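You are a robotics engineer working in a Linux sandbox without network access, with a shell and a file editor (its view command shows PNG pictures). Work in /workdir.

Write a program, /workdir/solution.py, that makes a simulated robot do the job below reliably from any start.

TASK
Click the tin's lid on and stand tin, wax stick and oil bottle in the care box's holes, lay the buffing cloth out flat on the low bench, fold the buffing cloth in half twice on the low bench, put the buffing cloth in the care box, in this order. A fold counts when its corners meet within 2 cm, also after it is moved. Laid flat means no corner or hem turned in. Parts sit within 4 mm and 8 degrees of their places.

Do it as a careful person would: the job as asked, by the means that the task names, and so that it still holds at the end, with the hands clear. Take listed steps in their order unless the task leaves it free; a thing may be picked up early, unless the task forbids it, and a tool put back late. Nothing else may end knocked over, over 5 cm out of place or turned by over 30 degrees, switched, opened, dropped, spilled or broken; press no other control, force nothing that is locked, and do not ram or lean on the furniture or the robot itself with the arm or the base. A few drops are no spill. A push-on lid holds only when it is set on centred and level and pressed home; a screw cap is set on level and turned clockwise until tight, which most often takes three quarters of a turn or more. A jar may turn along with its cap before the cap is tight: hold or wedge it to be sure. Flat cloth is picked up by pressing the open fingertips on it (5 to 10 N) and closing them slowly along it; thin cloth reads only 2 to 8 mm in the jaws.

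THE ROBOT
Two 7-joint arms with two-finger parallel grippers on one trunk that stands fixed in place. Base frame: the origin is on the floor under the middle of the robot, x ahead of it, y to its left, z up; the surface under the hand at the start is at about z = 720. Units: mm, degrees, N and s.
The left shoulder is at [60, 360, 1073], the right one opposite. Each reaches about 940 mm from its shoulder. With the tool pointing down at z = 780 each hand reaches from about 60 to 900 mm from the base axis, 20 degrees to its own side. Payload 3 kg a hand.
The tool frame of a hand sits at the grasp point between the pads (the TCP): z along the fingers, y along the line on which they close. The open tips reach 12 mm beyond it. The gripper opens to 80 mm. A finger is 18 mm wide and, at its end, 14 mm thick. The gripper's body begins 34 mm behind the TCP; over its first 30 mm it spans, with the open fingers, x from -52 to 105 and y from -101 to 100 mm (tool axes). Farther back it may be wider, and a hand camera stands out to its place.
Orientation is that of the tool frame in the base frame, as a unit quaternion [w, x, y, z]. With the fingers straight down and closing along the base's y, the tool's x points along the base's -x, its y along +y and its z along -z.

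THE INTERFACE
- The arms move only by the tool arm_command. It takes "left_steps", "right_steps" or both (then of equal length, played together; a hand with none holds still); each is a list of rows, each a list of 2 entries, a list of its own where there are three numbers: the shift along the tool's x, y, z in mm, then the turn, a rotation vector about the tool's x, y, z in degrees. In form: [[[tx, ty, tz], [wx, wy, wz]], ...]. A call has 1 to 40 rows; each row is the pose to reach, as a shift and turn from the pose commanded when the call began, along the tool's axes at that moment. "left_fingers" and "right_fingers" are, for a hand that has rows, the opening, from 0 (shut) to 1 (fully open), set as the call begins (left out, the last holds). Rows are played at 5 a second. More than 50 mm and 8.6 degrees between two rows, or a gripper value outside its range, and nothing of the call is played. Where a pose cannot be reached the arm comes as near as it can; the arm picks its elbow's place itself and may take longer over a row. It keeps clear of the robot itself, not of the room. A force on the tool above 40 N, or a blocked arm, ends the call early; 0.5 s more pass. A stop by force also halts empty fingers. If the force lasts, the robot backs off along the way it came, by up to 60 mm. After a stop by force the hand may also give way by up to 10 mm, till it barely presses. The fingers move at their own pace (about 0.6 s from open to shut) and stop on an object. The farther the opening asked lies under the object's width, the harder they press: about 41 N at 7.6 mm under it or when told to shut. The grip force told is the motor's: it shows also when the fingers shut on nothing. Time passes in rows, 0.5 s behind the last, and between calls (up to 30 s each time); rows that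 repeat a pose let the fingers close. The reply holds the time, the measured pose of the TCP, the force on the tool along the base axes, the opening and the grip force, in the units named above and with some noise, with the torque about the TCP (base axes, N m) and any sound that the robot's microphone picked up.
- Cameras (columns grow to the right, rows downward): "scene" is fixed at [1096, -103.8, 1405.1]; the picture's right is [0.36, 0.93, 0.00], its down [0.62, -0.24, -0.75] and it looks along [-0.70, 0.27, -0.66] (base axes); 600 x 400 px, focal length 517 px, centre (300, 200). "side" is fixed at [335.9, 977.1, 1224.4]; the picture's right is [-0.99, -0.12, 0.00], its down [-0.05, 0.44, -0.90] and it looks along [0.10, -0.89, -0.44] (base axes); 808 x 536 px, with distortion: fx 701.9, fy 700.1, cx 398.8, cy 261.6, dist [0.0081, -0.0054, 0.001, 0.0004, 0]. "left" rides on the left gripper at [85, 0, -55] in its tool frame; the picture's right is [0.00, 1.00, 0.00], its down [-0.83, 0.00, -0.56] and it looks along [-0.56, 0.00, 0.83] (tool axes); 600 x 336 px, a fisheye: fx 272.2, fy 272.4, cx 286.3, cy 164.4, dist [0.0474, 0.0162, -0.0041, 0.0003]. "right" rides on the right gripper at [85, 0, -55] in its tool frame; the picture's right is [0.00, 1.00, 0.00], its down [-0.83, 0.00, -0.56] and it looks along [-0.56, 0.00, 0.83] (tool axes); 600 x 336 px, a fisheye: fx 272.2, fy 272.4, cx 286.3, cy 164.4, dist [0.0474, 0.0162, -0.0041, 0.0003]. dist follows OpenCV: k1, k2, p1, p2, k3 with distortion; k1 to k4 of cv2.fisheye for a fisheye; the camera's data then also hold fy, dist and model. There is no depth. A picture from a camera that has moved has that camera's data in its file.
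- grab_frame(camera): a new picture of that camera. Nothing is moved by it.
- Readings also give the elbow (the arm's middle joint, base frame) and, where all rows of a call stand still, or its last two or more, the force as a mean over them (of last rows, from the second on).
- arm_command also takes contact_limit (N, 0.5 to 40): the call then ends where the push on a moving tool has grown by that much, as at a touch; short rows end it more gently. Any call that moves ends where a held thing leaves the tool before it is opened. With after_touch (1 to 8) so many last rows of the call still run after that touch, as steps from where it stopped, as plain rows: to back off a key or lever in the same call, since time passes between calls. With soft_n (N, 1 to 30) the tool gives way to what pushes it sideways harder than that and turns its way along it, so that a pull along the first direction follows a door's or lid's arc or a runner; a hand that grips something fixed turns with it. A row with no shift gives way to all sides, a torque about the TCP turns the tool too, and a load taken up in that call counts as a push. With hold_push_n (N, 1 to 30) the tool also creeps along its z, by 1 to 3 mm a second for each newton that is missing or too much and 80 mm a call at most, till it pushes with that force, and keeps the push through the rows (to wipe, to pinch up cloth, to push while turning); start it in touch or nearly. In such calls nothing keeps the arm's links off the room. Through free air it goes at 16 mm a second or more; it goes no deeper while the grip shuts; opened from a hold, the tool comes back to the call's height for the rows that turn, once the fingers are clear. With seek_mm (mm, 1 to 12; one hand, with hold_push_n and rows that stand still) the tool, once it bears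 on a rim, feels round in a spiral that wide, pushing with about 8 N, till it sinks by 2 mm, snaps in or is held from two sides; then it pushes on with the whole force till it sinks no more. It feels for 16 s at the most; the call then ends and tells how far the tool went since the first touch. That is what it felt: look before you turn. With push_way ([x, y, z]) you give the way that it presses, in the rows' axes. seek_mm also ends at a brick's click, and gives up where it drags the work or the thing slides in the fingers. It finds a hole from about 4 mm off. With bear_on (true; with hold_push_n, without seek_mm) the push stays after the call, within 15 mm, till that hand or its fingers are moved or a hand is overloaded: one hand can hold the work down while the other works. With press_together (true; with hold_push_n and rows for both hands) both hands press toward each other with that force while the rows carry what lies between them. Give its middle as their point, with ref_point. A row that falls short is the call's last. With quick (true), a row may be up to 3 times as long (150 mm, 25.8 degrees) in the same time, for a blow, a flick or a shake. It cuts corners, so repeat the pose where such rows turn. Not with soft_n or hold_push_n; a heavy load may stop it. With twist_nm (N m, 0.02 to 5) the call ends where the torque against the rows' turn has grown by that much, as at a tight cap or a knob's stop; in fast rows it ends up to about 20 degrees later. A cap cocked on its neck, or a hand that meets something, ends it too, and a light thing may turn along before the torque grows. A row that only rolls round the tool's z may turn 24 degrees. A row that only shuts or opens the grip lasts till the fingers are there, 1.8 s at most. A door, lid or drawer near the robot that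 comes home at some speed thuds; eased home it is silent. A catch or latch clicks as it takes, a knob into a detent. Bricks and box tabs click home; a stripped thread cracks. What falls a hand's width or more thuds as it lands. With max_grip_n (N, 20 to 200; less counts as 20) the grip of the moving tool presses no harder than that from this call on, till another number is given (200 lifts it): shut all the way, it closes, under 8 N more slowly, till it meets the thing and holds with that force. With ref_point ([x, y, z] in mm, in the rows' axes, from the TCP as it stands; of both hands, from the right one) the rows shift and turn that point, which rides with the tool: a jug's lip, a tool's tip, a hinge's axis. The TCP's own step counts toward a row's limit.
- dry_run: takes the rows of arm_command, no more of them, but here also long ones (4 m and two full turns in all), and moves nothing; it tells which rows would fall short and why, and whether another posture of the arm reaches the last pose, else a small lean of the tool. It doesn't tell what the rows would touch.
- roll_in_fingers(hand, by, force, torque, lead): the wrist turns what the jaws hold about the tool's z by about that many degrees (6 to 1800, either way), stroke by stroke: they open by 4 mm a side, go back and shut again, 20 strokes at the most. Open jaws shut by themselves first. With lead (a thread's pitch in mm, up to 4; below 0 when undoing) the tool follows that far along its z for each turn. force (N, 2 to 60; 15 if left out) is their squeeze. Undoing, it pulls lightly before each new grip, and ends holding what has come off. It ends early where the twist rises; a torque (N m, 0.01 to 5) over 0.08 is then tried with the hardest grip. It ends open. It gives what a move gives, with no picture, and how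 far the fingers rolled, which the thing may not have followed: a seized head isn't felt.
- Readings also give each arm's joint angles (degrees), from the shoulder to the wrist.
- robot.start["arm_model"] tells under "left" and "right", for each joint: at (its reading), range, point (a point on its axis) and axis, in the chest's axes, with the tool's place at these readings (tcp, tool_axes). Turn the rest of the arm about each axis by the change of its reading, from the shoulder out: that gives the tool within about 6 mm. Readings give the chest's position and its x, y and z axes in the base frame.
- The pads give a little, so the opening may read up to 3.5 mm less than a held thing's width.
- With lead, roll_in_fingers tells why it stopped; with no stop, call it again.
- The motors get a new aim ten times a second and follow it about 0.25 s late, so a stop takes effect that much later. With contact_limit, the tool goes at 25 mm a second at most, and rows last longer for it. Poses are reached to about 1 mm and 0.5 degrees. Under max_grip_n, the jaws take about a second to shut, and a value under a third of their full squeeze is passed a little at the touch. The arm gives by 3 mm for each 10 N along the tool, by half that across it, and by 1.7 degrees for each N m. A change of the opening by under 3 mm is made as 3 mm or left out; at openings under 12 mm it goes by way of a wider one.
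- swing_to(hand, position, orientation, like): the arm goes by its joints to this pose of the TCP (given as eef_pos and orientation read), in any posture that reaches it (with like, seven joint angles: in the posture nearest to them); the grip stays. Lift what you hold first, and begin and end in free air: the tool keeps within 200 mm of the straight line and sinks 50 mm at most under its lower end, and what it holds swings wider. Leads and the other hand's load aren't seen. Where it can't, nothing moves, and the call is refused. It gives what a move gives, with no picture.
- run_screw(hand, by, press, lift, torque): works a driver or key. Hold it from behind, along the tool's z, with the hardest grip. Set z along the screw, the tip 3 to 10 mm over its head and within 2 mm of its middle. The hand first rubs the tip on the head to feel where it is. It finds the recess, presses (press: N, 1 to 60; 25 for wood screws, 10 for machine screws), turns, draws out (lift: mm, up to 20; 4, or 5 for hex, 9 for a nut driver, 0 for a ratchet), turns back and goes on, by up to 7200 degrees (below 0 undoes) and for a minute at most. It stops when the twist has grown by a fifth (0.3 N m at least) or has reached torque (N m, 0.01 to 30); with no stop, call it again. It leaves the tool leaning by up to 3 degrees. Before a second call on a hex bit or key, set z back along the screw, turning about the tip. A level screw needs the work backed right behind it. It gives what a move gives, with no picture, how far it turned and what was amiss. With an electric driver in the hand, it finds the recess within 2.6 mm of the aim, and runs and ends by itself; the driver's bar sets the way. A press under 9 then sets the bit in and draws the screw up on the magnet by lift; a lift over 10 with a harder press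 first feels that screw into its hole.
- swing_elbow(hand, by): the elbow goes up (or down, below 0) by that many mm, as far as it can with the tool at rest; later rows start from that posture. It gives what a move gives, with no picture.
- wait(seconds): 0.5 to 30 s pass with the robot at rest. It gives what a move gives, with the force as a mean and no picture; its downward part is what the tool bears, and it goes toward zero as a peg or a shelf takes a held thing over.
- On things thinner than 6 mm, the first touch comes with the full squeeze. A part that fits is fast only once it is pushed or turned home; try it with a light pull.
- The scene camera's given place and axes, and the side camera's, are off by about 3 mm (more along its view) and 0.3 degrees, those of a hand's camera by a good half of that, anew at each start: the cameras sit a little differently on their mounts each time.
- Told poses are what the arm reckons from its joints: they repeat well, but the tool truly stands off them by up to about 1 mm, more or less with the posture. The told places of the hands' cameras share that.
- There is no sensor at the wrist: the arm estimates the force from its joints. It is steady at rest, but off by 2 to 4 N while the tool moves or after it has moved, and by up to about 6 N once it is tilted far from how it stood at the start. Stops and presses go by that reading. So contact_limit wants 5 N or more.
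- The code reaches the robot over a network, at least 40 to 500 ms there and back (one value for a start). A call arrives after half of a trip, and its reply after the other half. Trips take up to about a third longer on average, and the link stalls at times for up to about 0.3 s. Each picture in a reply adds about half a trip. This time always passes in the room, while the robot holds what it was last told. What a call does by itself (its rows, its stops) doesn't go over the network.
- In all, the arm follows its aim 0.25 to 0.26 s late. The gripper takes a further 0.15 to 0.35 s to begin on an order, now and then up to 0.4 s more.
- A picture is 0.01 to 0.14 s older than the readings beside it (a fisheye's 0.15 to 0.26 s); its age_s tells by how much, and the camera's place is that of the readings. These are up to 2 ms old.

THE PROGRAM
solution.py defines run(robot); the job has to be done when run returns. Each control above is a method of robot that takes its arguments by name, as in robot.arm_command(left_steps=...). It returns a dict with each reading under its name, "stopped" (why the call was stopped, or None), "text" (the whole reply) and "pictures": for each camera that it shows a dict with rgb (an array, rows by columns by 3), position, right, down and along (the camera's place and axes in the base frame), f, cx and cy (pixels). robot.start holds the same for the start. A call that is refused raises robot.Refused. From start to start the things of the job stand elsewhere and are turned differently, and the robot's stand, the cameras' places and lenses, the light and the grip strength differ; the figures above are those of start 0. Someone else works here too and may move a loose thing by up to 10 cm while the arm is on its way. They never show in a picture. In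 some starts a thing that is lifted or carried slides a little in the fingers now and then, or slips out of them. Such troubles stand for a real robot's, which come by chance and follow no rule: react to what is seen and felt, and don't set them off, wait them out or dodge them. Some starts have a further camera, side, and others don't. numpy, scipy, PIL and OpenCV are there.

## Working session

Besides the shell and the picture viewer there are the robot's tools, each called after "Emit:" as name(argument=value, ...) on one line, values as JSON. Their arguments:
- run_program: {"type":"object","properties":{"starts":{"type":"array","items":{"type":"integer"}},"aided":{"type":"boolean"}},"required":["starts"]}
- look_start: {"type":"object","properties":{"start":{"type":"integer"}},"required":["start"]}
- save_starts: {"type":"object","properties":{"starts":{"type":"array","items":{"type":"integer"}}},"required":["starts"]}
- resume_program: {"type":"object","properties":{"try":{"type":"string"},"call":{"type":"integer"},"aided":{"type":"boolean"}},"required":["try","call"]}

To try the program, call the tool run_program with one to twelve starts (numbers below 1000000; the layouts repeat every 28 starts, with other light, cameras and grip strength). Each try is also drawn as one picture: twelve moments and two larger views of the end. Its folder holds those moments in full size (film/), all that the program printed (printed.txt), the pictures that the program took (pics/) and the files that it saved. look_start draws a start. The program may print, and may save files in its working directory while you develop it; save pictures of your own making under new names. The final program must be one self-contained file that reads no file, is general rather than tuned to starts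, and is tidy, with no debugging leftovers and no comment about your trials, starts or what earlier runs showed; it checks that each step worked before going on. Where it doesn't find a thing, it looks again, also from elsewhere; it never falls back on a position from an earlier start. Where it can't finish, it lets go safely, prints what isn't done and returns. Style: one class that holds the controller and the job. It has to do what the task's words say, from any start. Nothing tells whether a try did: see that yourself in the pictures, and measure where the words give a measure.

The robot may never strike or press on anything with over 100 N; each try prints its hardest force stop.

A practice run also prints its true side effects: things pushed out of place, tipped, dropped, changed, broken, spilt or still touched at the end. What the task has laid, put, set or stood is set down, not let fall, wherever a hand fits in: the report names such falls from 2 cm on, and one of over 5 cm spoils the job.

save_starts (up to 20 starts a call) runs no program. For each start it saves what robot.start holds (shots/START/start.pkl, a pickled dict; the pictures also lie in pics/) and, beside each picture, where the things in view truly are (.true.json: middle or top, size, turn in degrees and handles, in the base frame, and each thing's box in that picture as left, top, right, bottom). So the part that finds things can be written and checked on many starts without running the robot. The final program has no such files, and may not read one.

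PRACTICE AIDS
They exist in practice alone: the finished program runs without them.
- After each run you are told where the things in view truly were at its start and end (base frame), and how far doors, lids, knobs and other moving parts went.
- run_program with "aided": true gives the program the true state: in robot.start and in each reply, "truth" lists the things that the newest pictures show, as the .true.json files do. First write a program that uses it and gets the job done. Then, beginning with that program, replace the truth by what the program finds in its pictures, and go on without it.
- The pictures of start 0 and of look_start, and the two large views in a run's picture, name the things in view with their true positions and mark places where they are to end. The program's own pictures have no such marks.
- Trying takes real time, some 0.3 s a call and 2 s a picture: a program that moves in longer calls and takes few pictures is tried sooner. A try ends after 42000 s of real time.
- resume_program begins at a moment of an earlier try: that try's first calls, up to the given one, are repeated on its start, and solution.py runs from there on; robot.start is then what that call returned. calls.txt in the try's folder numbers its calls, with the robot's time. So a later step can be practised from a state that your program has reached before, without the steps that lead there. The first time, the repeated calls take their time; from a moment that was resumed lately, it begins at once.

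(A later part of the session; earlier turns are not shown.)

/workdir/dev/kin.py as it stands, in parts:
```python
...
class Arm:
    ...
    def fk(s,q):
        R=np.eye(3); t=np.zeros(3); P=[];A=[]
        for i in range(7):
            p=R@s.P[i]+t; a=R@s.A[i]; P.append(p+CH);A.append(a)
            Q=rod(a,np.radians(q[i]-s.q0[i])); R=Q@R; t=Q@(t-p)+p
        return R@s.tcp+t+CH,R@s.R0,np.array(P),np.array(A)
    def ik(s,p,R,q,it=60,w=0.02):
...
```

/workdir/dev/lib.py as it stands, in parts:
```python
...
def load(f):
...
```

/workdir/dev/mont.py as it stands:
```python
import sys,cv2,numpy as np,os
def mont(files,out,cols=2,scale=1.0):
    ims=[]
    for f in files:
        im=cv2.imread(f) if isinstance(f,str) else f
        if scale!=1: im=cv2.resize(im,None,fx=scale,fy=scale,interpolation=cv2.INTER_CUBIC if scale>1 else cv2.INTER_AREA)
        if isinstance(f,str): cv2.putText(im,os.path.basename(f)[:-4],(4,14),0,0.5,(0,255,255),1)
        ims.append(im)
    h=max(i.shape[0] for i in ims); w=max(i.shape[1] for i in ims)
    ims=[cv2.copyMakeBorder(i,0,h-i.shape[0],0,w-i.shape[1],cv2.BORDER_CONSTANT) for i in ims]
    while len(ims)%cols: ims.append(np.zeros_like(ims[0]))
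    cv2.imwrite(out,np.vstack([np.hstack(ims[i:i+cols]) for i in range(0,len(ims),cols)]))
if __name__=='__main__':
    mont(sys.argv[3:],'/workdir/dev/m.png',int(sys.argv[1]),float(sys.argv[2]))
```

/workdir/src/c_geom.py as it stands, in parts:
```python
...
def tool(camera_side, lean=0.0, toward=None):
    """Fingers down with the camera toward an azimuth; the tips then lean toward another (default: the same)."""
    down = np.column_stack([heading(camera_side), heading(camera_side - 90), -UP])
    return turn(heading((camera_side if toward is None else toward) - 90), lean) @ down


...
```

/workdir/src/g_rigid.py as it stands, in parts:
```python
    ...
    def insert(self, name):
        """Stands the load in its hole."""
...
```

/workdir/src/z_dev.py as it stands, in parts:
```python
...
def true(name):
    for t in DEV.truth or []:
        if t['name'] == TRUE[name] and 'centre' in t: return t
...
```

View /workdir/dev/m1.png

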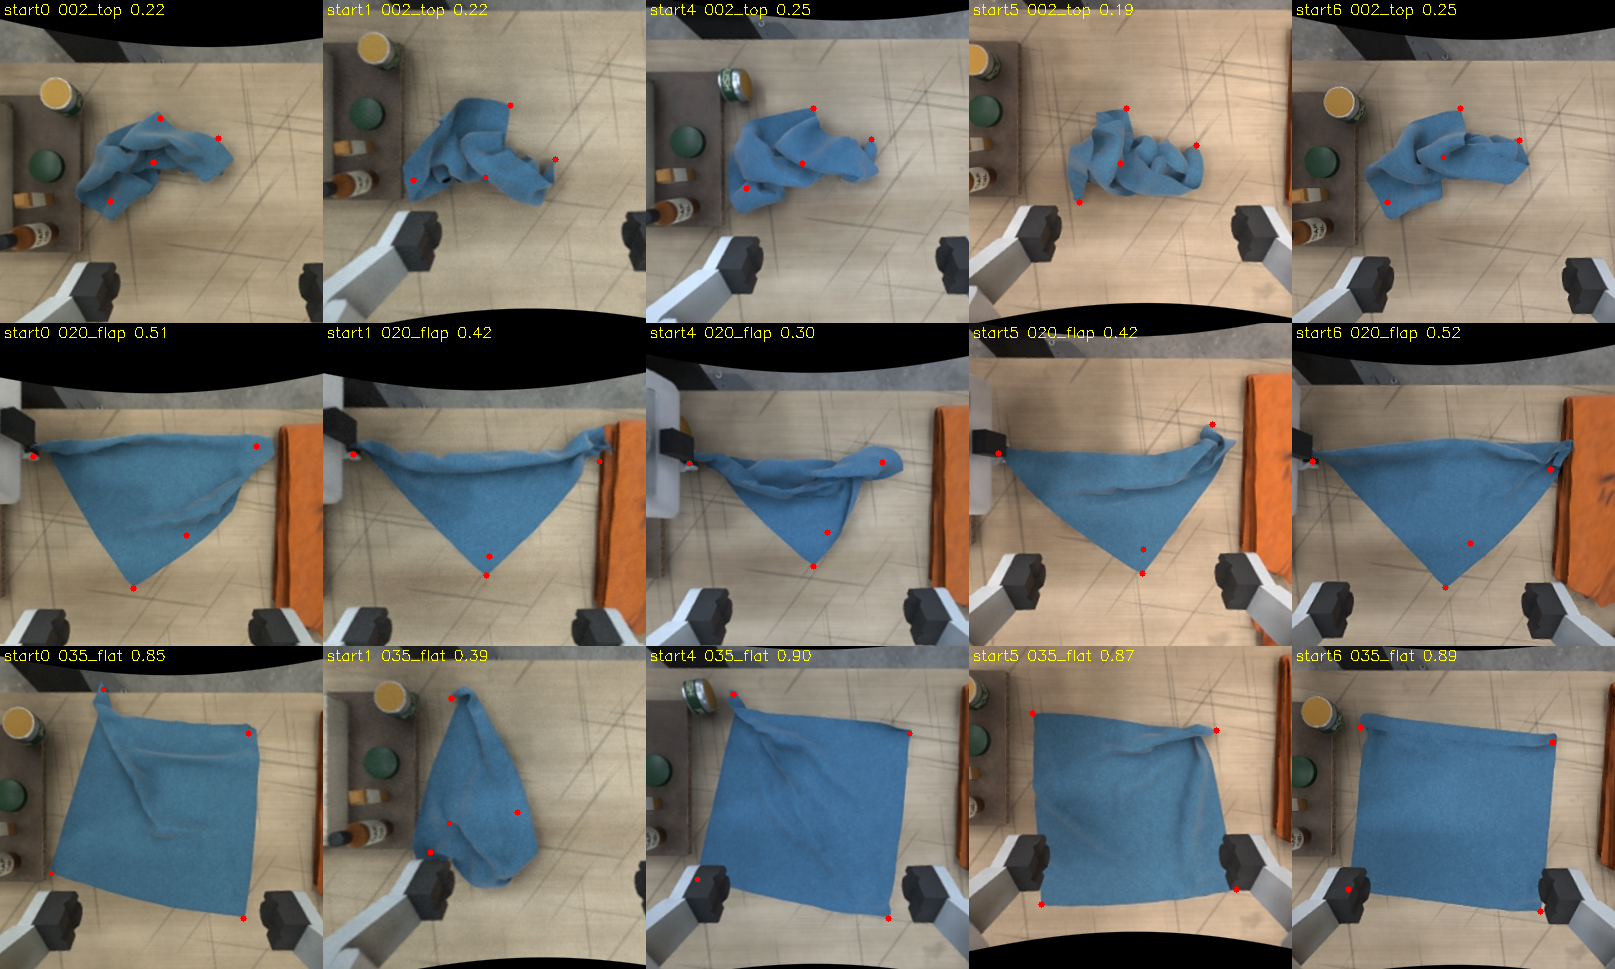

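View /workdir/dev/m.png

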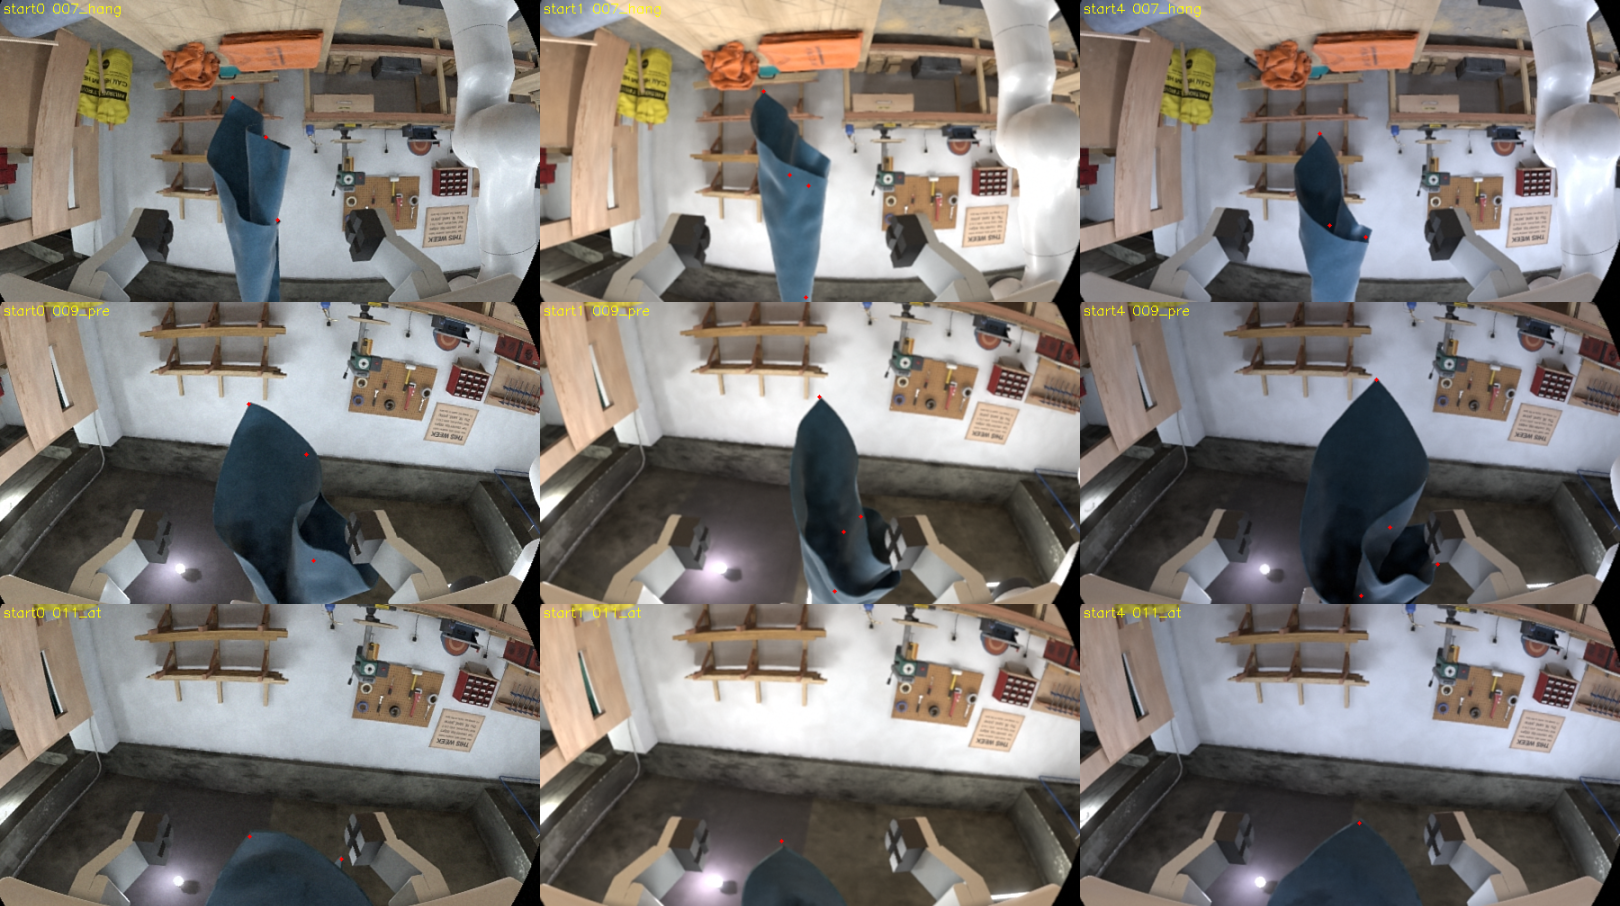

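```bash
cd /workdir && python - <<'E'
import json,glob
for s in range(28):
    f=glob.glob(f'shots/{s}/pics/*scene*.true.json') or glob.glob(f'shots/{s}/**/*.true.json',recursive=True)
    d=json.load(open(f[0]))
    d=d if isinstance(d,list) else d.get('things',d)
    b=[t for t in d if t['name']=='care box' and 'centre' in t]
    print(s,b[0]['centre'][:2] if b else None,end=' | ')
print()
print([t for t in d if 'cloth' in t['name']])
E
cat dev/kin.py; sed -n 1,200p dev/fake2.py
```

```text
0 [500.0, -80.0] | 1 [500.0, -80.0] | 2 [500.0, 20.0] | 3 [500.0, -30.0] | 4 [450.0, -80.0] | 5 [450.0, -180.0] | 6 [500.0, -130.0] | 7 [500.0, -130.0] | 8 [450.0, -30.0] | 9 [450.0, 20.0] | 10 [450.0, -180.0] | 11 [450.0, -130.0] | 12 [450.0, -180.0] | 13 [450.0, -130.0] | 14 [450.0, -80.0] | 15 [450.0, -180.0] | 16 [450.0, -180.0] | 17 [500.0, -180.0] | 18 [450.0, -180.0] | 19 [450.0, -130.0] | 20 [500.0, -30.0] | 21 [500.0, -130.0] | 22 [450.0, -180.0] | 23 [450.0, -80.0] | 24 [450.0, -80.0] | 25 [450.0, -80.0] | 26 [500.0, -130.0] | 27 [450.0, -180.0] | 
[{'name': 'buffing cloth', 'centre': [434.0, 267.0, 744.0], 'corners': [[477.0, 379.0, 764.0], [400.0, 411.0, 731.0], [342.0, 226.0, 724.0], [486.0, 137.0, 741.0]], 'top_z': 800.0, 'own_corners': [[400.0, 411.0, 731.0], [438.0, 257.0, 721.0], [479.0, 152.0, 721.0], [337.0, 239.0, 721.0]], 'lies_open': 0.2, 'box': [262, 119, 344, 187]}]
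import numpy as np, pickle
from scipy.spatial.transform import Rotation as Rot
d=pickle.load(open('/workdir/shots/0/start.pkl','rb'))
CH=np.array([0,0,1073.0])
DOWN = np.diag([-1.0, 1.0, -1.0])
def rz(d): return Rot.from_euler('z', d, degrees=True).as_matrix()
def ry(d): return Rot.from_euler('y', d, degrees=True).as_matrix()
def rx(d): return Rot.from_euler('x', d, degrees=True).as_matrix()
def rod(a,t):
    K=np.array([[0,-a[2],a[1]],[a[2],0,-a[0]],[-a[1],a[0],0]]); return np.eye(3)+np.sin(t)*K+(1-np.cos(t))*K@K
class Arm:
    def __init__(s,h):
        m=d['arm_model'][h]; s.q0=np.array(m['at']); s.lim=np.array(m['range']); s.P=np.array(m['point']); s.A=np.array(m['axis']); s.A/=np.linalg.norm(s.A,axis=1)[:,None]
        s.tcp=np.array(m['tcp']); s.R0=Rot.from_matrix(np.array(m['tool_axes']).T).as_matrix()
    def fk(s,q):
        R=np.eye(3); t=np.zeros(3); P=[];A=[]
        for i in range(7):
            p=R@s.P[i]+t; a=R@s.A[i]; P.append(p+CH);A.append(a)
            Q=rod(a,np.radians(q[i]-s.q0[i])); R=Q@R; t=Q@(t-p)+p
        return R@s.tcp+t+CH,R@s.R0,np.array(P),np.array(A)
    def ik(s,p,R,q,it=60,w=0.02):
        q=np.array(q,float)
        mid=s.lim.mean(1); half=(s.lim[:,1]-s.lim[:,0])/2
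        for k in range(it):
            p0,R0,P,A=s.fk(q)
            e=np.r_[p-p0,200*Rot.from_matrix(R@R0.T).as_rotvec()]
            if k>3 and np.linalg.norm(e)<0.1: break
            J=np.vstack([np.cross(A,p0-P).T,200*A.T])
            u=(q-mid)/half
            W=np.diag(np.clip(1-u**8,0.01,1))
            Ji=W@J.T@np.linalg.inv(J@W@J.T+100*np.eye(6))
            dq=Ji@e+(np.eye(7)-Ji@J)@(-w*u**5)*(k<it-15)
            dq*=min(1,0.2/max(np.abs(dq).max(),1e-9))
            q=np.clip(q+np.degrees(dq),s.lim[:,0],s.lim[:,1])
        p0,R0,P,A=s.fk(q)
        return q,np.linalg.norm(p-p0),np.degrees(Rot.from_matrix(R@R0.T).magnitude())
    def move(s,q,p,R,verbose=True,name=''):
        p=np.array(p,float); p0,R0,_,_=s.fk(q); rv=Rot.from_matrix(R0.T@R).as_rotvec()
        n=int(max(np.linalg.norm(p-p0)/40,np.degrees(np.linalg.norm(rv))/8))+1; worst=0; zmin=1e9
        for t in np.arange(1,n+1)/n:
            q,e,a=s.ik(p0+(p-p0)*t,R0@Rot.from_rotvec(rv*t).as_matrix(),q,it=25); worst=max(worst,e+a*3); zmin=min(zmin,s.fk(q)[2][3:,2].min())
        P=s.fk(q)[2]
        if verbose: print(name,'q',q.round().astype(int),'err %.1f %.1f worst %.1f'%(e,a,worst),'elbow',P[3].round(),'wrist',P[4].round(),'zmin %.0f'%zmin,'marg %.0f'%min((q-s.lim[:,0]).min(),(s.lim[:,1]-q).min()))
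        return q
def frame(z,x):
    z=np.array(z,float); z/=np.linalg.norm(z); x=np.array(x,float); x-=z*(x@z); x/=np.linalg.norm(x)
    return np.column_stack([x,np.cross(z,x),z])
L=Arm('left');Rr=Arm('right')
if __name__=='__main__':
    print(L.fk([4.8, 29.5, 1.3, 139.5, -3.4, 10.8, 9.4])[0], Rr.fk([49.4, 20.5, 5.3, 124.8, -3.3, 34.8, 57.1])[0])
    def hz(az,el=0): return [np.cos(np.radians(az))*np.cos(np.radians(el)),np.sin(np.radians(az))*np.cos(np.radians(el)),np.sin(np.radians(el))]
    for az in (30,45,60,90):
      for nm,x in (('camup',[0,0,1]),('camdown',[0,0,-1])):
        q=Rr.move(Rr.q0,[500,200,1000],frame(hz(az),x),name=f'R az{az} {nm}')
        q=Rr.move(q,[500,200,1450],frame(hz(az),x),name=f'   high')
    for az in (-10,-45,-60,-90):
      for nm,x in (('camup',[0,0,1]),('camdown',[0,0,-1])):
        q=L.move(L.q0,[600,100,1000],frame(hz(az),x),name=f'L az{az} {nm}')
import sys,pickle,json,glob,copy,os; sys.path[:0]=['/workdir','/workdir/dev']
import numpy as np
from kin import L,Rr,Rot
import solution as S
from types import SimpleNamespace as NS
AZ={2:95,7:90,12:90,19:178,22:180,24:90,4:92,23:205,3:-172,20:172}
class Fake:
    class Refused(Exception): pass
    def __init__(s,n):
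        s.start=pickle.load(open(f'/workdir/shots/{n}/start.pkl','rb')); th={}
        for f in glob.glob(f'/workdir/shots/{n}/pics/*.true.json'):
            for t in json.load(open(f))['things']:
                if 'centre' in t: th[t['name']]=t
        s.th=th; s.start['truth']=list(th.values())
        s.obj={}
        for k in ('open tin','lid','stick','bottle'):
            t=th[S.TRUE[k]]; s.obj[k]=NS(middle=np.array(t['centre']),axes=S.turn(S.UP,AZ[n])@S.turn((0,1,0),t['tilt']) if t['tilt'] else S.turn(S.UP,t['yaw']),match=0.9,score=1)
        s.box=NS(middle=S.at(th['care box']['centre'],0),axes=np.eye(3))
        S.spot_box=lambda p:s.box; S.fit_box=lambda v,b:(s.box,np.zeros(2),.5)
        S.search=lambda name,*a:copy.deepcopy(s.obj.get(name)); S.matcher=lambda name,*a:name; S.climb=lambda name,*a,**k:copy.deepcopy(s.obj[name])
        S.dev_picture=lambda *a:None
        s.arm={'left':L,'right':Rr}; s.q={h:np.array(s.start[h+'_joint angles']) for h in s.arm}
        s.c={h:s.arm[h].fk(s.q[h])[:2] for h in s.arm}; s.t=0; s.op={h:80 for h in s.arm}; s.held={}
    def reply(s,stopped=None):
        r={k:v for k,v in s.start.items() if k!='arm_model'}; r['clock']=round(s.t,1); r['pictures']={}; r['stopped']=stopped
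        for h in s.arm:
            p,R,_,_=s.arm[h].fk(s.q[h]); x,y,z,w=Rot.from_matrix(R).as_quat()
            r[h+'_eef_pos']=p.tolist(); r[h+'_orientation']=[w,x,y,z]; r[h+'_joint angles']=s.q[h].tolist(); r[h+'_opening']=s.op[h]
        return r
    def arm_command(s,**k):
        stop=None
        for h in s.arm:
            if h+'_fingers' in k:
                w=80*k[h+'_fingers']
                if w==0:
                    s.op[h]=s.op[h] if h in s.held else 2
                    for n,o in s.obj.items():
                        if np.linalg.norm(o.middle-s.c[h][0])<35 and h not in s.held:
                            s.held[h]=(n,(o.middle-s.c[h][0])@s.c[h][1],s.c[h][1].T@o.axes); s.op[h]=2*S.radius(n)-1
                else:
                    s.op[h]=w
                    if h in s.held:
                        o=s.obj[s.held.pop(h)[0]]
                        if S.tilt(o)<40: o.axes=S.turn(S.UP,S.azimuth(o.axes[:,0]))
            if h+'_steps' in k:
                p0,R0=s.c[h]; rows=k[h+'_steps']; assert len(rows)<=40; prev=(p0,R0)
                for t,w in rows:
                    p=p0+R0@np.array(t); R=R0@Rot.from_rotvec(w,degrees=True).as_matrix()
                    assert np.linalg.norm(p-prev[0])<=50.01 and S.angle_between(R,prev[1])<=8.6,(np.linalg.norm(p-prev[0]),S.angle_between(R,prev[1]))
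                    prev=(p,R); s.q[h],e,a=s.arm[h].ik(p,R,s.q[h],it=25); s.c[h]=s.arm[h].fk(s.q[h])[:2]
                    if e+3*a>4: print('short',h,round(e+3*a),p.round(),s.q[h].round()); break
                    if h in s.held:
                        n,m,a=s.held[h]; o=s.obj[n]; o.middle=p+R@m; o.axes=R@a; X=S.outside(n,o)
                        if 'contact_limit' in k:
                            if n=='lid' and o.middle[2]<s.obj['open tin'].middle[2]+13.5:
                                s.obj['tin']=s.obj.pop('open tin'); del s.obj['lid']; s.held[h]=('tin',m+(0,0,12),a); stop='touch'; break
                            if (X[:,2]-S.terrain(s.box,X)).min()<0.5: stop='touch'; break
        s.t+=len(rows)/5+0.7
        return s.reply(stop)
    def dry_run(s,**k):
        for h in s.arm:
            if h+'_steps' in k:
                p0,R0=s.c[h]; q=s.q[h]; assert len(k[h+'_steps'])<=40
                for i,(t,w) in enumerate(k[h+'_steps']):
                    p=p0+R0@np.array(t); R=R0@Rot.from_rotvec(w,degrees=True).as_matrix()
                    q,e,a=s.arm[h].ik(p,R,q,it=30)
                    if e+3*a>2: return {h+' hand would fall short':f'row {i} {e:.0f} {a:.0f} {q.round()}'}
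        return {}
    def swing_to(s,hand,position,orientation,like):
        w,x,y,z=orientation; s.q[hand],e,a=s.arm[hand].ik(np.array(position),Rot.from_quat([x,y,z,w]).as_matrix(),like); assert e<1
        s.c[hand]=s.arm[hand].fk(s.q[hand])[:2]; s.t+=2.5; return s.reply()
    def grab_frame(s,camera):
        s.t+=0.3
        return {'pictures':{camera:dict(s.start['pictures'][camera])},'truth':s.start['truth']}
if __name__=='__main__':
    os.chdir('/workdir/dev/tmp')
    for n in map(int,sys.argv[1:]):
        open('log.txt','w').close(); f=Fake(n); S.run(f); os.rename('log.txt',f'log{n}.txt')
        print(n,'t %.0f'%f.t,{k:(o.middle-f.box.middle).round().astype(int).tolist() for k,o in f.obj.items()},'dry fails',open(f'log{n}.txt').read().count('FAIL'))
        os.system(f'grep -A6 ERROR log{n}.txt | cut -c1-200')
```

```bash
cd /workdir && cut -c1-190 runs/006_start1/log.txt | sed -n 1,200p | grep -v "^  #.* r t=" | tail -42; for s in 0 1 4 5 6 7 10 11 13 14; do echo $s $(grep -A1 "grab right hang" runs/006_start$s/log.txt | tail -1) $(grep "var" runs/006_start$s/log.txt) $(tail -1 runs/006_start$s/log.txt | sed 's/.*open//'); done
```

```text
  #9 grab right pre
    cloth [[473, 395, 1369], [489, 351, 1120], [524, 367, 981], [466, 395, 1143]] top 1411.0 open 0.09
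    cloth [[473, 395, 1369], [489, 351, 1120], [524, 367, 981], [466, 395, 1143]] top 1411.0 open 0.09
  #11 grab right at
    cloth [[473, 396, 1369], [490, 351, 1120], [528, 364, 981], [467, 395, 1143]] top 1411.0 open 0.09
  #13 grab right shut
    cloth [[473, 396, 1369], [489, 351, 1120], [525, 375, 982], [466, 395, 1143]] top 1411.0 open 0.08
  #14 l t=27.9 rt=30 n=13 at [ 725.  607. 1090.] err [-0.9  0.4 -0.5] 0.3 F [0.2, -1.3, 1.0] op 4.3 g 12.3 J [-28, 30, 10, 73, -5, 77, -107]  
  #15 l t=30.7 rt=25 n=11 at [ 725.  663. 1089.] err [-1.4  0.7 -1.1] 0.3 F [0.6, -2.6, -0.5] op 4.3 g 11.9 J [-30, 36, 9, 65, -5, 80, -112]  
    cloth [[718, 698, 1070], [731, 466, 872], [724, 240, 1078], [720, 469, 897]] top 1116.0 open 0.17
  #16 grab scene sheet
    cloth [[718, 698, 1070], [732, 466, 872], [724, 241, 1078], [720, 469, 897]] top 1116.0 open 0.17
  #17 l t=35.1 rt=40 n=17 at [381. 654. 743.] err [-0.6 -0.1  0.6] 0.2 F [2.0, -2.3, -0.5] op 4.3 g 12.0 J [-46, 26, 2, 146, -7, 8, -127]  
    cloth [[394, 678, 749], [600, 473, 721], [381, 234, 735], [565, 478, 721]] top 767.0 open 0.4
  #18 l t=37.1 rt=22 n=2 at [381. 655. 743.] err [-0.   0.4  0.8] 0.3 F [0.4, -1.7, -1.7] op 79.8 g 0.0 J [-46, 26, 2, 146, -7, 8, -127]  
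  #19 l t=41.1 rt=39 n=16 at [ 579.  459. 1038.] err [-0.4 -0.8  0.9] 0.3 F [0.4, -4.8, -2.0] op 79.8 g 0.0 J [-22, 21, 15, 94, -9, 100, -5]  
  #20 grab left flap
    cloth [[395, 677, 750], [600, 473, 721], [381, 234, 735], [565, 478, 721]] top 760.0 open 0.42
    cloth [[395, 677, 750], [600, 473, 721], [381, 234, 735], [565, 478, 721]] top 760.0 open 0.42
dist to outline [np.float64(20.248456731316587), np.float64(4.0)]
  #21 l t=45.9 rt=45 n=19 at [581. 470. 740.] err [-0.4 -0.3  0. ] 0.2 F [0.8, -1.7, 1.1] op 34.0 g 0.1 J [-37, 38, 21, 125, -35, 23, -120]  
  #22 l t=47.4 rt=14 n=4 at [581. 471. 735.] err [-0.3  0.  -5.1] 0.1 F [0.8, -1.0, 3.7] op 34.0 g 0.1 J [-37, 38, 20, 125, -36, 22, -120]  
  #23 l t=49.4 rt=23 n=2 at [581. 471. 735.] err [-0.1  0.2  0.9] 0.1 F [-0.1, -0.3, 7.0] op 0.0 g 31.8 J [-37, 38, 20, 125, -36, 22, -120]  
  #24 grab left grip
    cloth [[388, 681, 755], [611, 458, 721], [381, 234, 735], [576, 466, 720]] top 759.0 open 0.43
  #25 l t=51.0 rt=15 n=3 at [561. 460. 852.] err [-0.5 -0.5 -0.1] 0.2 F [0.7, -3.6, 0.6] op 0.0 g 32.2 J [-48, 19, 35, 135, -22, 31, -129]  
  #26 l t=54.0 rt=25 n=11 at [ 726.  525. 1091.] err [-0.6  0.   0.6] 0.3 F [-0.3, -1.1, -0.6] op 0.0 g 32.4 J [-37, 27, 30, 81, -14, 75, -96]  
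  #27 l t=56.8 rt=22 n=11 at [ 726.  580. 1090.] err [-0.6  0.2 -0.4] 0.3 F [0.0, -4.0, 3.1] op 0.0 g 31.5 J [-39, 31, 28, 76, -14, 77, -101]  
    cloth [[642, 395, 724], [808, 273, 807], [723, 240, 1078], [785, 263, 823]] top 1116.0 open 0.11
  #28 grab scene sheet
    cloth [[642, 395, 723], [803, 270, 806], [723, 240, 1078], [781, 261, 822]] top 1116.0 open 0.11
  #29 l t=61.1 rt=28 n=17 at [381. 571. 742.] err [-0.5 -1.  -0.5] 0.3 F [-1.3, -0.7, 1.2] op 0.0 g 31.8 J [-46, 24, 5, 153, -34, 4, -98]  
    cloth [[572, 364, 721], [645, 207, 764], [381, 234, 735], [593, 241, 722]] top 764.0 open 0.37
  #30 grab left laid
    cloth [[572, 364, 721], [645, 208, 764], [381, 234, 735], [593, 241, 722]] top 764.0 open 0.37
  #31 grab right laid
    cloth [[572, 364, 721], [645, 208, 764], [381, 234, 735], [593, 241, 722]] top 764.0 open 0.37
  #32 l t=63.0 rt=11 n=2 at [381. 572. 742.] err [-0.2 -0.7 -0.4] 0.2 F [-1.6, -0.7, 1.1] op 40.0 g 0.1 J [-46, 24, 5, 153, -34, 4, -98]  
  #33 l t=66.5 rt=14 n=10 at [366. 582. 832.] err [-0.1 -0.1 -0.2] 0.2 F [2.2, -1.6, 1.0] op 40.0 g 0.0 J [-69, 4, 31, 160, -8, 17, -121]  
  #34 l t=69.9 rt=5 n=14 at [ 579.  410. 1037.] err [-0.8  0.1  0. ] 0.3 F [0.5, -2.5, -0.7] op 80.0 g 0.1 J [-44, 26, 46, 96, -15, 101, 7]  
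  #35 grab left flat
    cloth [[572, 364, 721], [645, 208, 764], [367, 245, 724], [593, 241, 722]] top 764.0 open 0.39
0 cloth [[464, 354, 1372], [473, 387, 1068], [524, 354, 1004], [449, 354, 1203]] top 1410.0 open 0.09 var 1 0.85
1 cloth [[472, 399, 1380], [493, 352, 1131], [539, 352, 992], [469, 397, 1154]] top 1422.0 open 0.09 var 1 0.39
4 cloth [[478, 348, 1361], [503, 387, 1224], [512, 355, 1063], [436, 351, 1230]] top 1416.0 open 0.1 var 1 0.9
5 cloth [[456, 279, 1378], [430, 247, 1176], [487, 220, 1017], [553, 238, 1171]] top 1426.0 open 0.09 var 0 0.87
6 cloth [[469, 340, 1363], [442, 280, 1082], [523, 294, 967], [496, 270, 1169]] top 1403.0 open 0.08 var 1 0.89
7 cloth [[471, 337, 1349], [485, 334, 1161], [455, 303, 998], [500, 302, 1107]] top 1415.0 open 0.08 var 1 0.32
10 cloth [[480, 314, 1397], [479, 242, 1108], [443, 287, 958], [466, 225, 1133]] top 1417.0 open 0.08 var 0 0.93
11 cloth [[442, 320, 1383], [483, 343, 1146], [495, 295, 1021], [431, 326, 1203]] top 1411.0 open 0.08 var 0 0.79
13 cloth [[458, 341, 1383], [431, 343, 1199], [462, 322, 1031], [432, 294, 1228]] top 1419.0 open 0.08 var 0 0.85
14 cloth [[484, 389, 1393], [457, 301, 1249], [427, 391, 1087], [523, 286, 1154]] top 1423.0 open 0.09 var 1 0.95
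```

```bash
cd /workdir && python - <<'E'
import sys; sys.path.insert(0,'dev')
from kin import *
np.set_printoptions(suppress=True,precision=1)
print(Rr.lim); p,R,P,A=Rr.fk([0,0,0,0,0,0,0]); print(P,A,p,sep='\n')
exec(open('dev/lib.py').read())
def reach(y,z,ax,q0):
    q=np.array(q0,float); best=None
    for x in range(300,900,10):
        q,e,a=Rr.ik(np.array([x,y,z]),ax,q,it=40)
        if e+3*a<1: best=(x,q.round(),np.linalg.norm(Rr.fk(q)[2][5]-[60,-360,1073]).round())
    return best
for y in (130,230,330):
  for z,ax,nm in ((733,tool(270),'v'),(733,tool(270,15,90),'15'),(745,tool(270,22,90),'22'),(1070,tool(245,48,65),'48'),(1070,tool(250,70,55),'70'),(900,tool(260,40,70),'40')):
    print(y,z,nm,reach(y,z,ax,[50,30,0,100,0,50,-30]))
E
```

```text
[[-164.  164.]
 [ -99.   99.]
 [-164.  164.]
 [   6.  174.]
 [-164.  164.]
 [ -33.  179.]
 [-209.  119.]]
[[  60.  -360.  1073. ]
 [  60.  -360.  1073. ]
 [  60.  -360.  1389. ]
 [ 142.5 -360.  1389. ]
 [  59.9 -360.  1772.9]
 [  59.9 -360.  1772.9]
 [ -28.1 -360.  1879.9]]
[[ 0.  0.  1.]
 [ 0.  1.  0.]
 [ 0. -0.  1.]
 [ 0.  1.  0.]
 [-0. -0.  1.]
 [ 0.  1.  0.]
 [ 0. -0.  1.]]
[ -28.1 -360.  1979.9]
130 733 v (680, array([ 37.,  79.,   2.,  40.,  -3.,  61., -51.]), np.float64(715.0))
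130 733 15 (710, array([ 30.,  79.,  12.,  43.,   1.,  50., -60.]), np.float64(712.0))
130 745 22 (730, array([ 27.,  83.,  17.,  37.,   3.,  50., -64.]), np.float64(717.0))
130 1070 48 (720, array([164., -80., -91.,  80., -78.,  43.,  -2.]), np.float64(645.0))
130 1070 70 (860, array([ 12.,  77.,  56.,  38., -11.,  16., -62.]), np.float64(716.0))
130 900 40 (810, array([ 19.,  78.,  33.,  34.,  -4.,  42., -60.]), np.float64(718.0))
230 733 v (590, array([ 47.,  82.,   3.,  35.,  -3.,  63., -41.]), np.float64(717.0))
230 733 15 (640, array([ 41.,  88.,  10.,  27.,   1.,  55., -51.]), np.float64(719.0))
230 745 22 (650, array([ 36.,  81.,  16.,  41.,   3.,  45., -55.]), np.float64(713.0))
230 1070 48 (760, array([ 27.,  66.,  29.,  37.,  -2.,  38., -34.]), np.float64(717.0))
230 1070 70 (790, array([ 20.,  77.,  52.,  39., -26.,   9., -42.]), np.float64(715.0))
230 900 40 (740, array([ 27.,  76.,  30.,  40.,  -5.,  35., -50.]), np.float64(715.0))
330 733 v (450, array([ 59.,  81.,   3.,  36.,  -4.,  63., -29.]), np.float64(717.0))
330 733 15 (520, array([ 52.,  83.,   8.,  36.,   1.,  49., -39.]), np.float64(717.0))
330 745 22 (550, array([ 48.,  85.,  12.,  33.,   3.,  45., -44.]), np.float64(718.0))
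330 1070 48 (670, array([ 40.,  64.,  19.,  38.,   1.,  34., -24.]), np.float64(716.0))
330 1070 70 (700, array([ 34.,  77.,  39.,  33., -35.,   7., -19.]), np.float64(718.0))
330 900 40 (650, array([ 40.,  76.,  21.,  37.,  -2.,  32., -40.]), np.float64(716.0))
```

```bash
cd /workdir && for s in 47 48; do echo == $s; cut -c1-200 runs/008_start$s/log.txt | sed 's/{.left joints allow.*//' | grep -v "^  #.* picture" | awk 'NR>5' | grep -n -B14 -m1 ERROR | cut -c1-170; done; python - <<'E'
import json,glob,numpy as np
for s in (2,3,4,7,12,19,20,22,23,24):
    th={}
    for f in glob.glob(f'/workdir/shots/{s}/pics/*.true.json'):
        for t in json.load(open(f))['things']:
            if 'centre' in t: th[t['name']]=t
    b=np.array(th['care box']['centre'])
    print(s,b[:2],[(k[-5:],(np.array(th[k]['centre'])-[b[0],b[1],0]).astype(int).tolist(),th[k]['tilt'],int(np.hypot(th[k]['centre'][0]-60,th[k]['centre'][1]-360))) for k in ('polish tin','wax stick') if k in th])
E
```

```text
== 47
7-    survey open tin [299.5 132.4 747. ] tilt 33 az 179 match 0.46 err [0.5 0.4 0. ] true tilt 31
8-    survey stick [495.6  88.5 769.1] tilt 0 az 8 match 0.20 err [0.6 0.5 1.1] true tilt 0
9-  #20 l t=33.1 rt=72 n=20  at [301. 138. 919.] err [0.2 0.2 0.4] 0.1 F [0. 0. 2.] op 79.9 J [6, -22, 46, 161, 2, 48, -53]  
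10-  #23 l t=38.2 rt=81 n=20  at [294. 132. 918.] err [-0.1  0.2  0.1] 0.2 F [ 2. -1.  0.] op 79.9 J [-6, -22, 47, 158, 36, 57, 22]  
11-  #26 l t=42.1 rt=89 n=14  at [350.  82. 924.] err [-0.   0.2 -0.1] 0.2 F [ 1.  0. -0.] op 79.9 J [-4, 22, 50, 122, -13, 89, 12]  
12-    survey open tin [299.9 132.8 744.7] tilt 33 az 180 match 0.48 err [ 0.9  0.8 -2.3] true tilt 31
13-   chose 0 gap 3.0 side 180
14-   chose 0 gap 8.0 side 55
15-  #30 l t=51.7 rt=115 n=19  at [297. 133. 818.] err [-0.1  0.2  0.5] 0.2 F [-3.  3.  2.] op 79.9 J [148, 47, -60, 160, 116, 11, -20]  
16-    confirm open tin [304.7 133.2 744.7] tilt 33 az 178 match 0.68 err [ 5.7  1.2 -2.3] true tilt 31
17-  #32 l t=53.4 rt=122 n=3  at [302. 133. 781.] err [0.3 0.2 0.2] 0.2 F [-1. -0.  2.] op 70.0 J [146, 58, -55, 157, 126, 18, -25]  
18-  #33 l t=55.6 rt=128 n=4 contac at [302. 133. 749.] err [ 0.1  0.2 -0.1] 0.2 F [-2. -1.  2.] op 70.0 J [139, 60, -49, 152, 136, 17, -34]  
19-  #34 l t=57.8 rt=135 n=3  at [302. 133. 749.] err [0. 0. 0.] 0.1 F [-3. -1.  2.] op 51.4 J [139, 60, -49, 152, 135, 17, -34]  
20-  #35 l t=61.5 rt=147 n=30  at [488.  76. 869.] err [-177.3   55.   112.3] 61.8 F [-2.  1.  1.] op 51.4 J [44, 30, -4, 107, 164, -33, -192]  {'left hand out of reach, 
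21:ERROR an arm fell short
== 48
38-  #48 l t=66.0 rt=182 n=1  at [434.  87. 880.] err [ 0.   0.3 -0.5] 0.4 F [ 2. -1. -1.] op 79.6 J [27, 6, 9, 144, -3, 30, -24]  
39-  #50 l t=68.6 rt=187 n=9  at [317. 198. 903.] err [-0.6 -0.3  1.1] 0.3 F [ 1. -1.  0.] op 79.6 J [29, -19, 10, 166, -20, 44, -46]  
40-  #53 l t=73.7 rt=198 n=20  at [311. 192. 903.] err [-0.5  0.2  0.4] 0.3 F [1. 2. 1.] op 79.6 J [21, -16, 9, 163, 18, 50, 25]  
41-  #56 l t=77.5 rt=206 n=14  at [367. 142. 909.] err [ 0.3 -0.6  0.3] 0.4 F [ 1.  1. -1.] op 79.6 J [24, 13, 14, 128, -8, 84, -2]  
42-    survey stick [318.2 192.7 730. ] tilt 90 az 167 match 0.44 err [-1.8  0.7 -0. ] true tilt 90
43-   chose 0 gap 3.0 side 167
44-   chose 23 gap 8.0 side 70
45-  #60 l t=83.8 rt=221 n=17  at [305. 196. 799.] err [-0.9  0.2  1.2] 0.1 F [ 1. -2.  2.] op 79.6 J [-37, -48, 115, 167, 132, 26, -57]  
46-    confirm stick [320.1 192.8 730. ] tilt 90 az 167 match 0.69 err [ 0.1  0.8 -0. ] true tilt 90
47-  #62 l t=85.9 rt=227 n=3  at [307. 196. 771.] err [-0.6  0.6  1. ] 0.5 F [ 1. -0.  2.] op 37.4 J [-42, -54, 122, 164, 137, 30, -57]  
48-  #63 l t=87.0 rt=230 n=2  at [308. 195. 770.] err [ 0.6 -0.2 -0.2] 0.3 F [ 0. -0.  1.] op 37.4 J [-42, -54, 122, 164, 139, 30, -58]  
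49-  #64 l t=88.9 rt=234 n=4 contac at [308. 196. 737.] err [ 0.3 -0.1 -0.6] 0.5 F [ 1. -1.  4.] op 37.4 J [-45, -60, 129, 161, 145, 33, -58]  
50-  #65 l t=90.6 rt=239 n=3  at [308. 196. 737.] err [0.  0.  0.1] 0.2 F [ 2. -1.  4.] op 19.5 J [-45, -60, 129, 161, 145, 33, -58]  
51-  #66 l t=95.1 rt=252 n=33  at [496. 202. 897.] err [-275.5  -11.3  117.6] 75.9 F [-0. -2. -3.] op 19.5 J [75, 34, -44, 117, 164, -33, -181]  {'left hand out of reach,
52:ERROR an arm fell short
2 [500.  20.] [('h tin', [-113, 285, 747], 33, 331), ('stick', [45, 218, 768], 0, 500)]
3 [500. -30.] [('h tin', [-90, 218, 754], 0, 389), ('stick', [-178, 264, 730], 90, 290)]
4 [450. -80.] [('h tin', [-107, 303, 746], 90, 314), ('stick', [45, 218, 768], 0, 488)]
7 [ 500. -130.] [('h tin', [-102, 285, 747], 32, 395), ('stick', [-81, 220, 768], 0, 449)]
12 [ 450. -180.] [('h tin', [-107, 288, 747], 29, 378), ('stick', [45, 218, 768], 0, 541)]
19 [ 450. -130.] [('h tin', [-151, 262, 747], 31, 330), ('stick', [45, 218, 768], 0, 513)]
20 [500. -30.] [('h tin', [-90, 218, 754], 0, 389), ('stick', [-180, 222, 730], 90, 309)]
22 [ 450. -180.] [('h tin', [-150, 226, 748], 34, 395), ('stick', [45, 218, 768], 0, 541)]
23 [450. -80.] [('h tin', [-167, 286, 746], 90, 271), ('stick', [45, 218, 768], 0, 488)]
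24 [450. -80.] [('h tin', [-104, 288, 747], 29, 323), ('stick', [45, 218, 768], 0, 488)]
```

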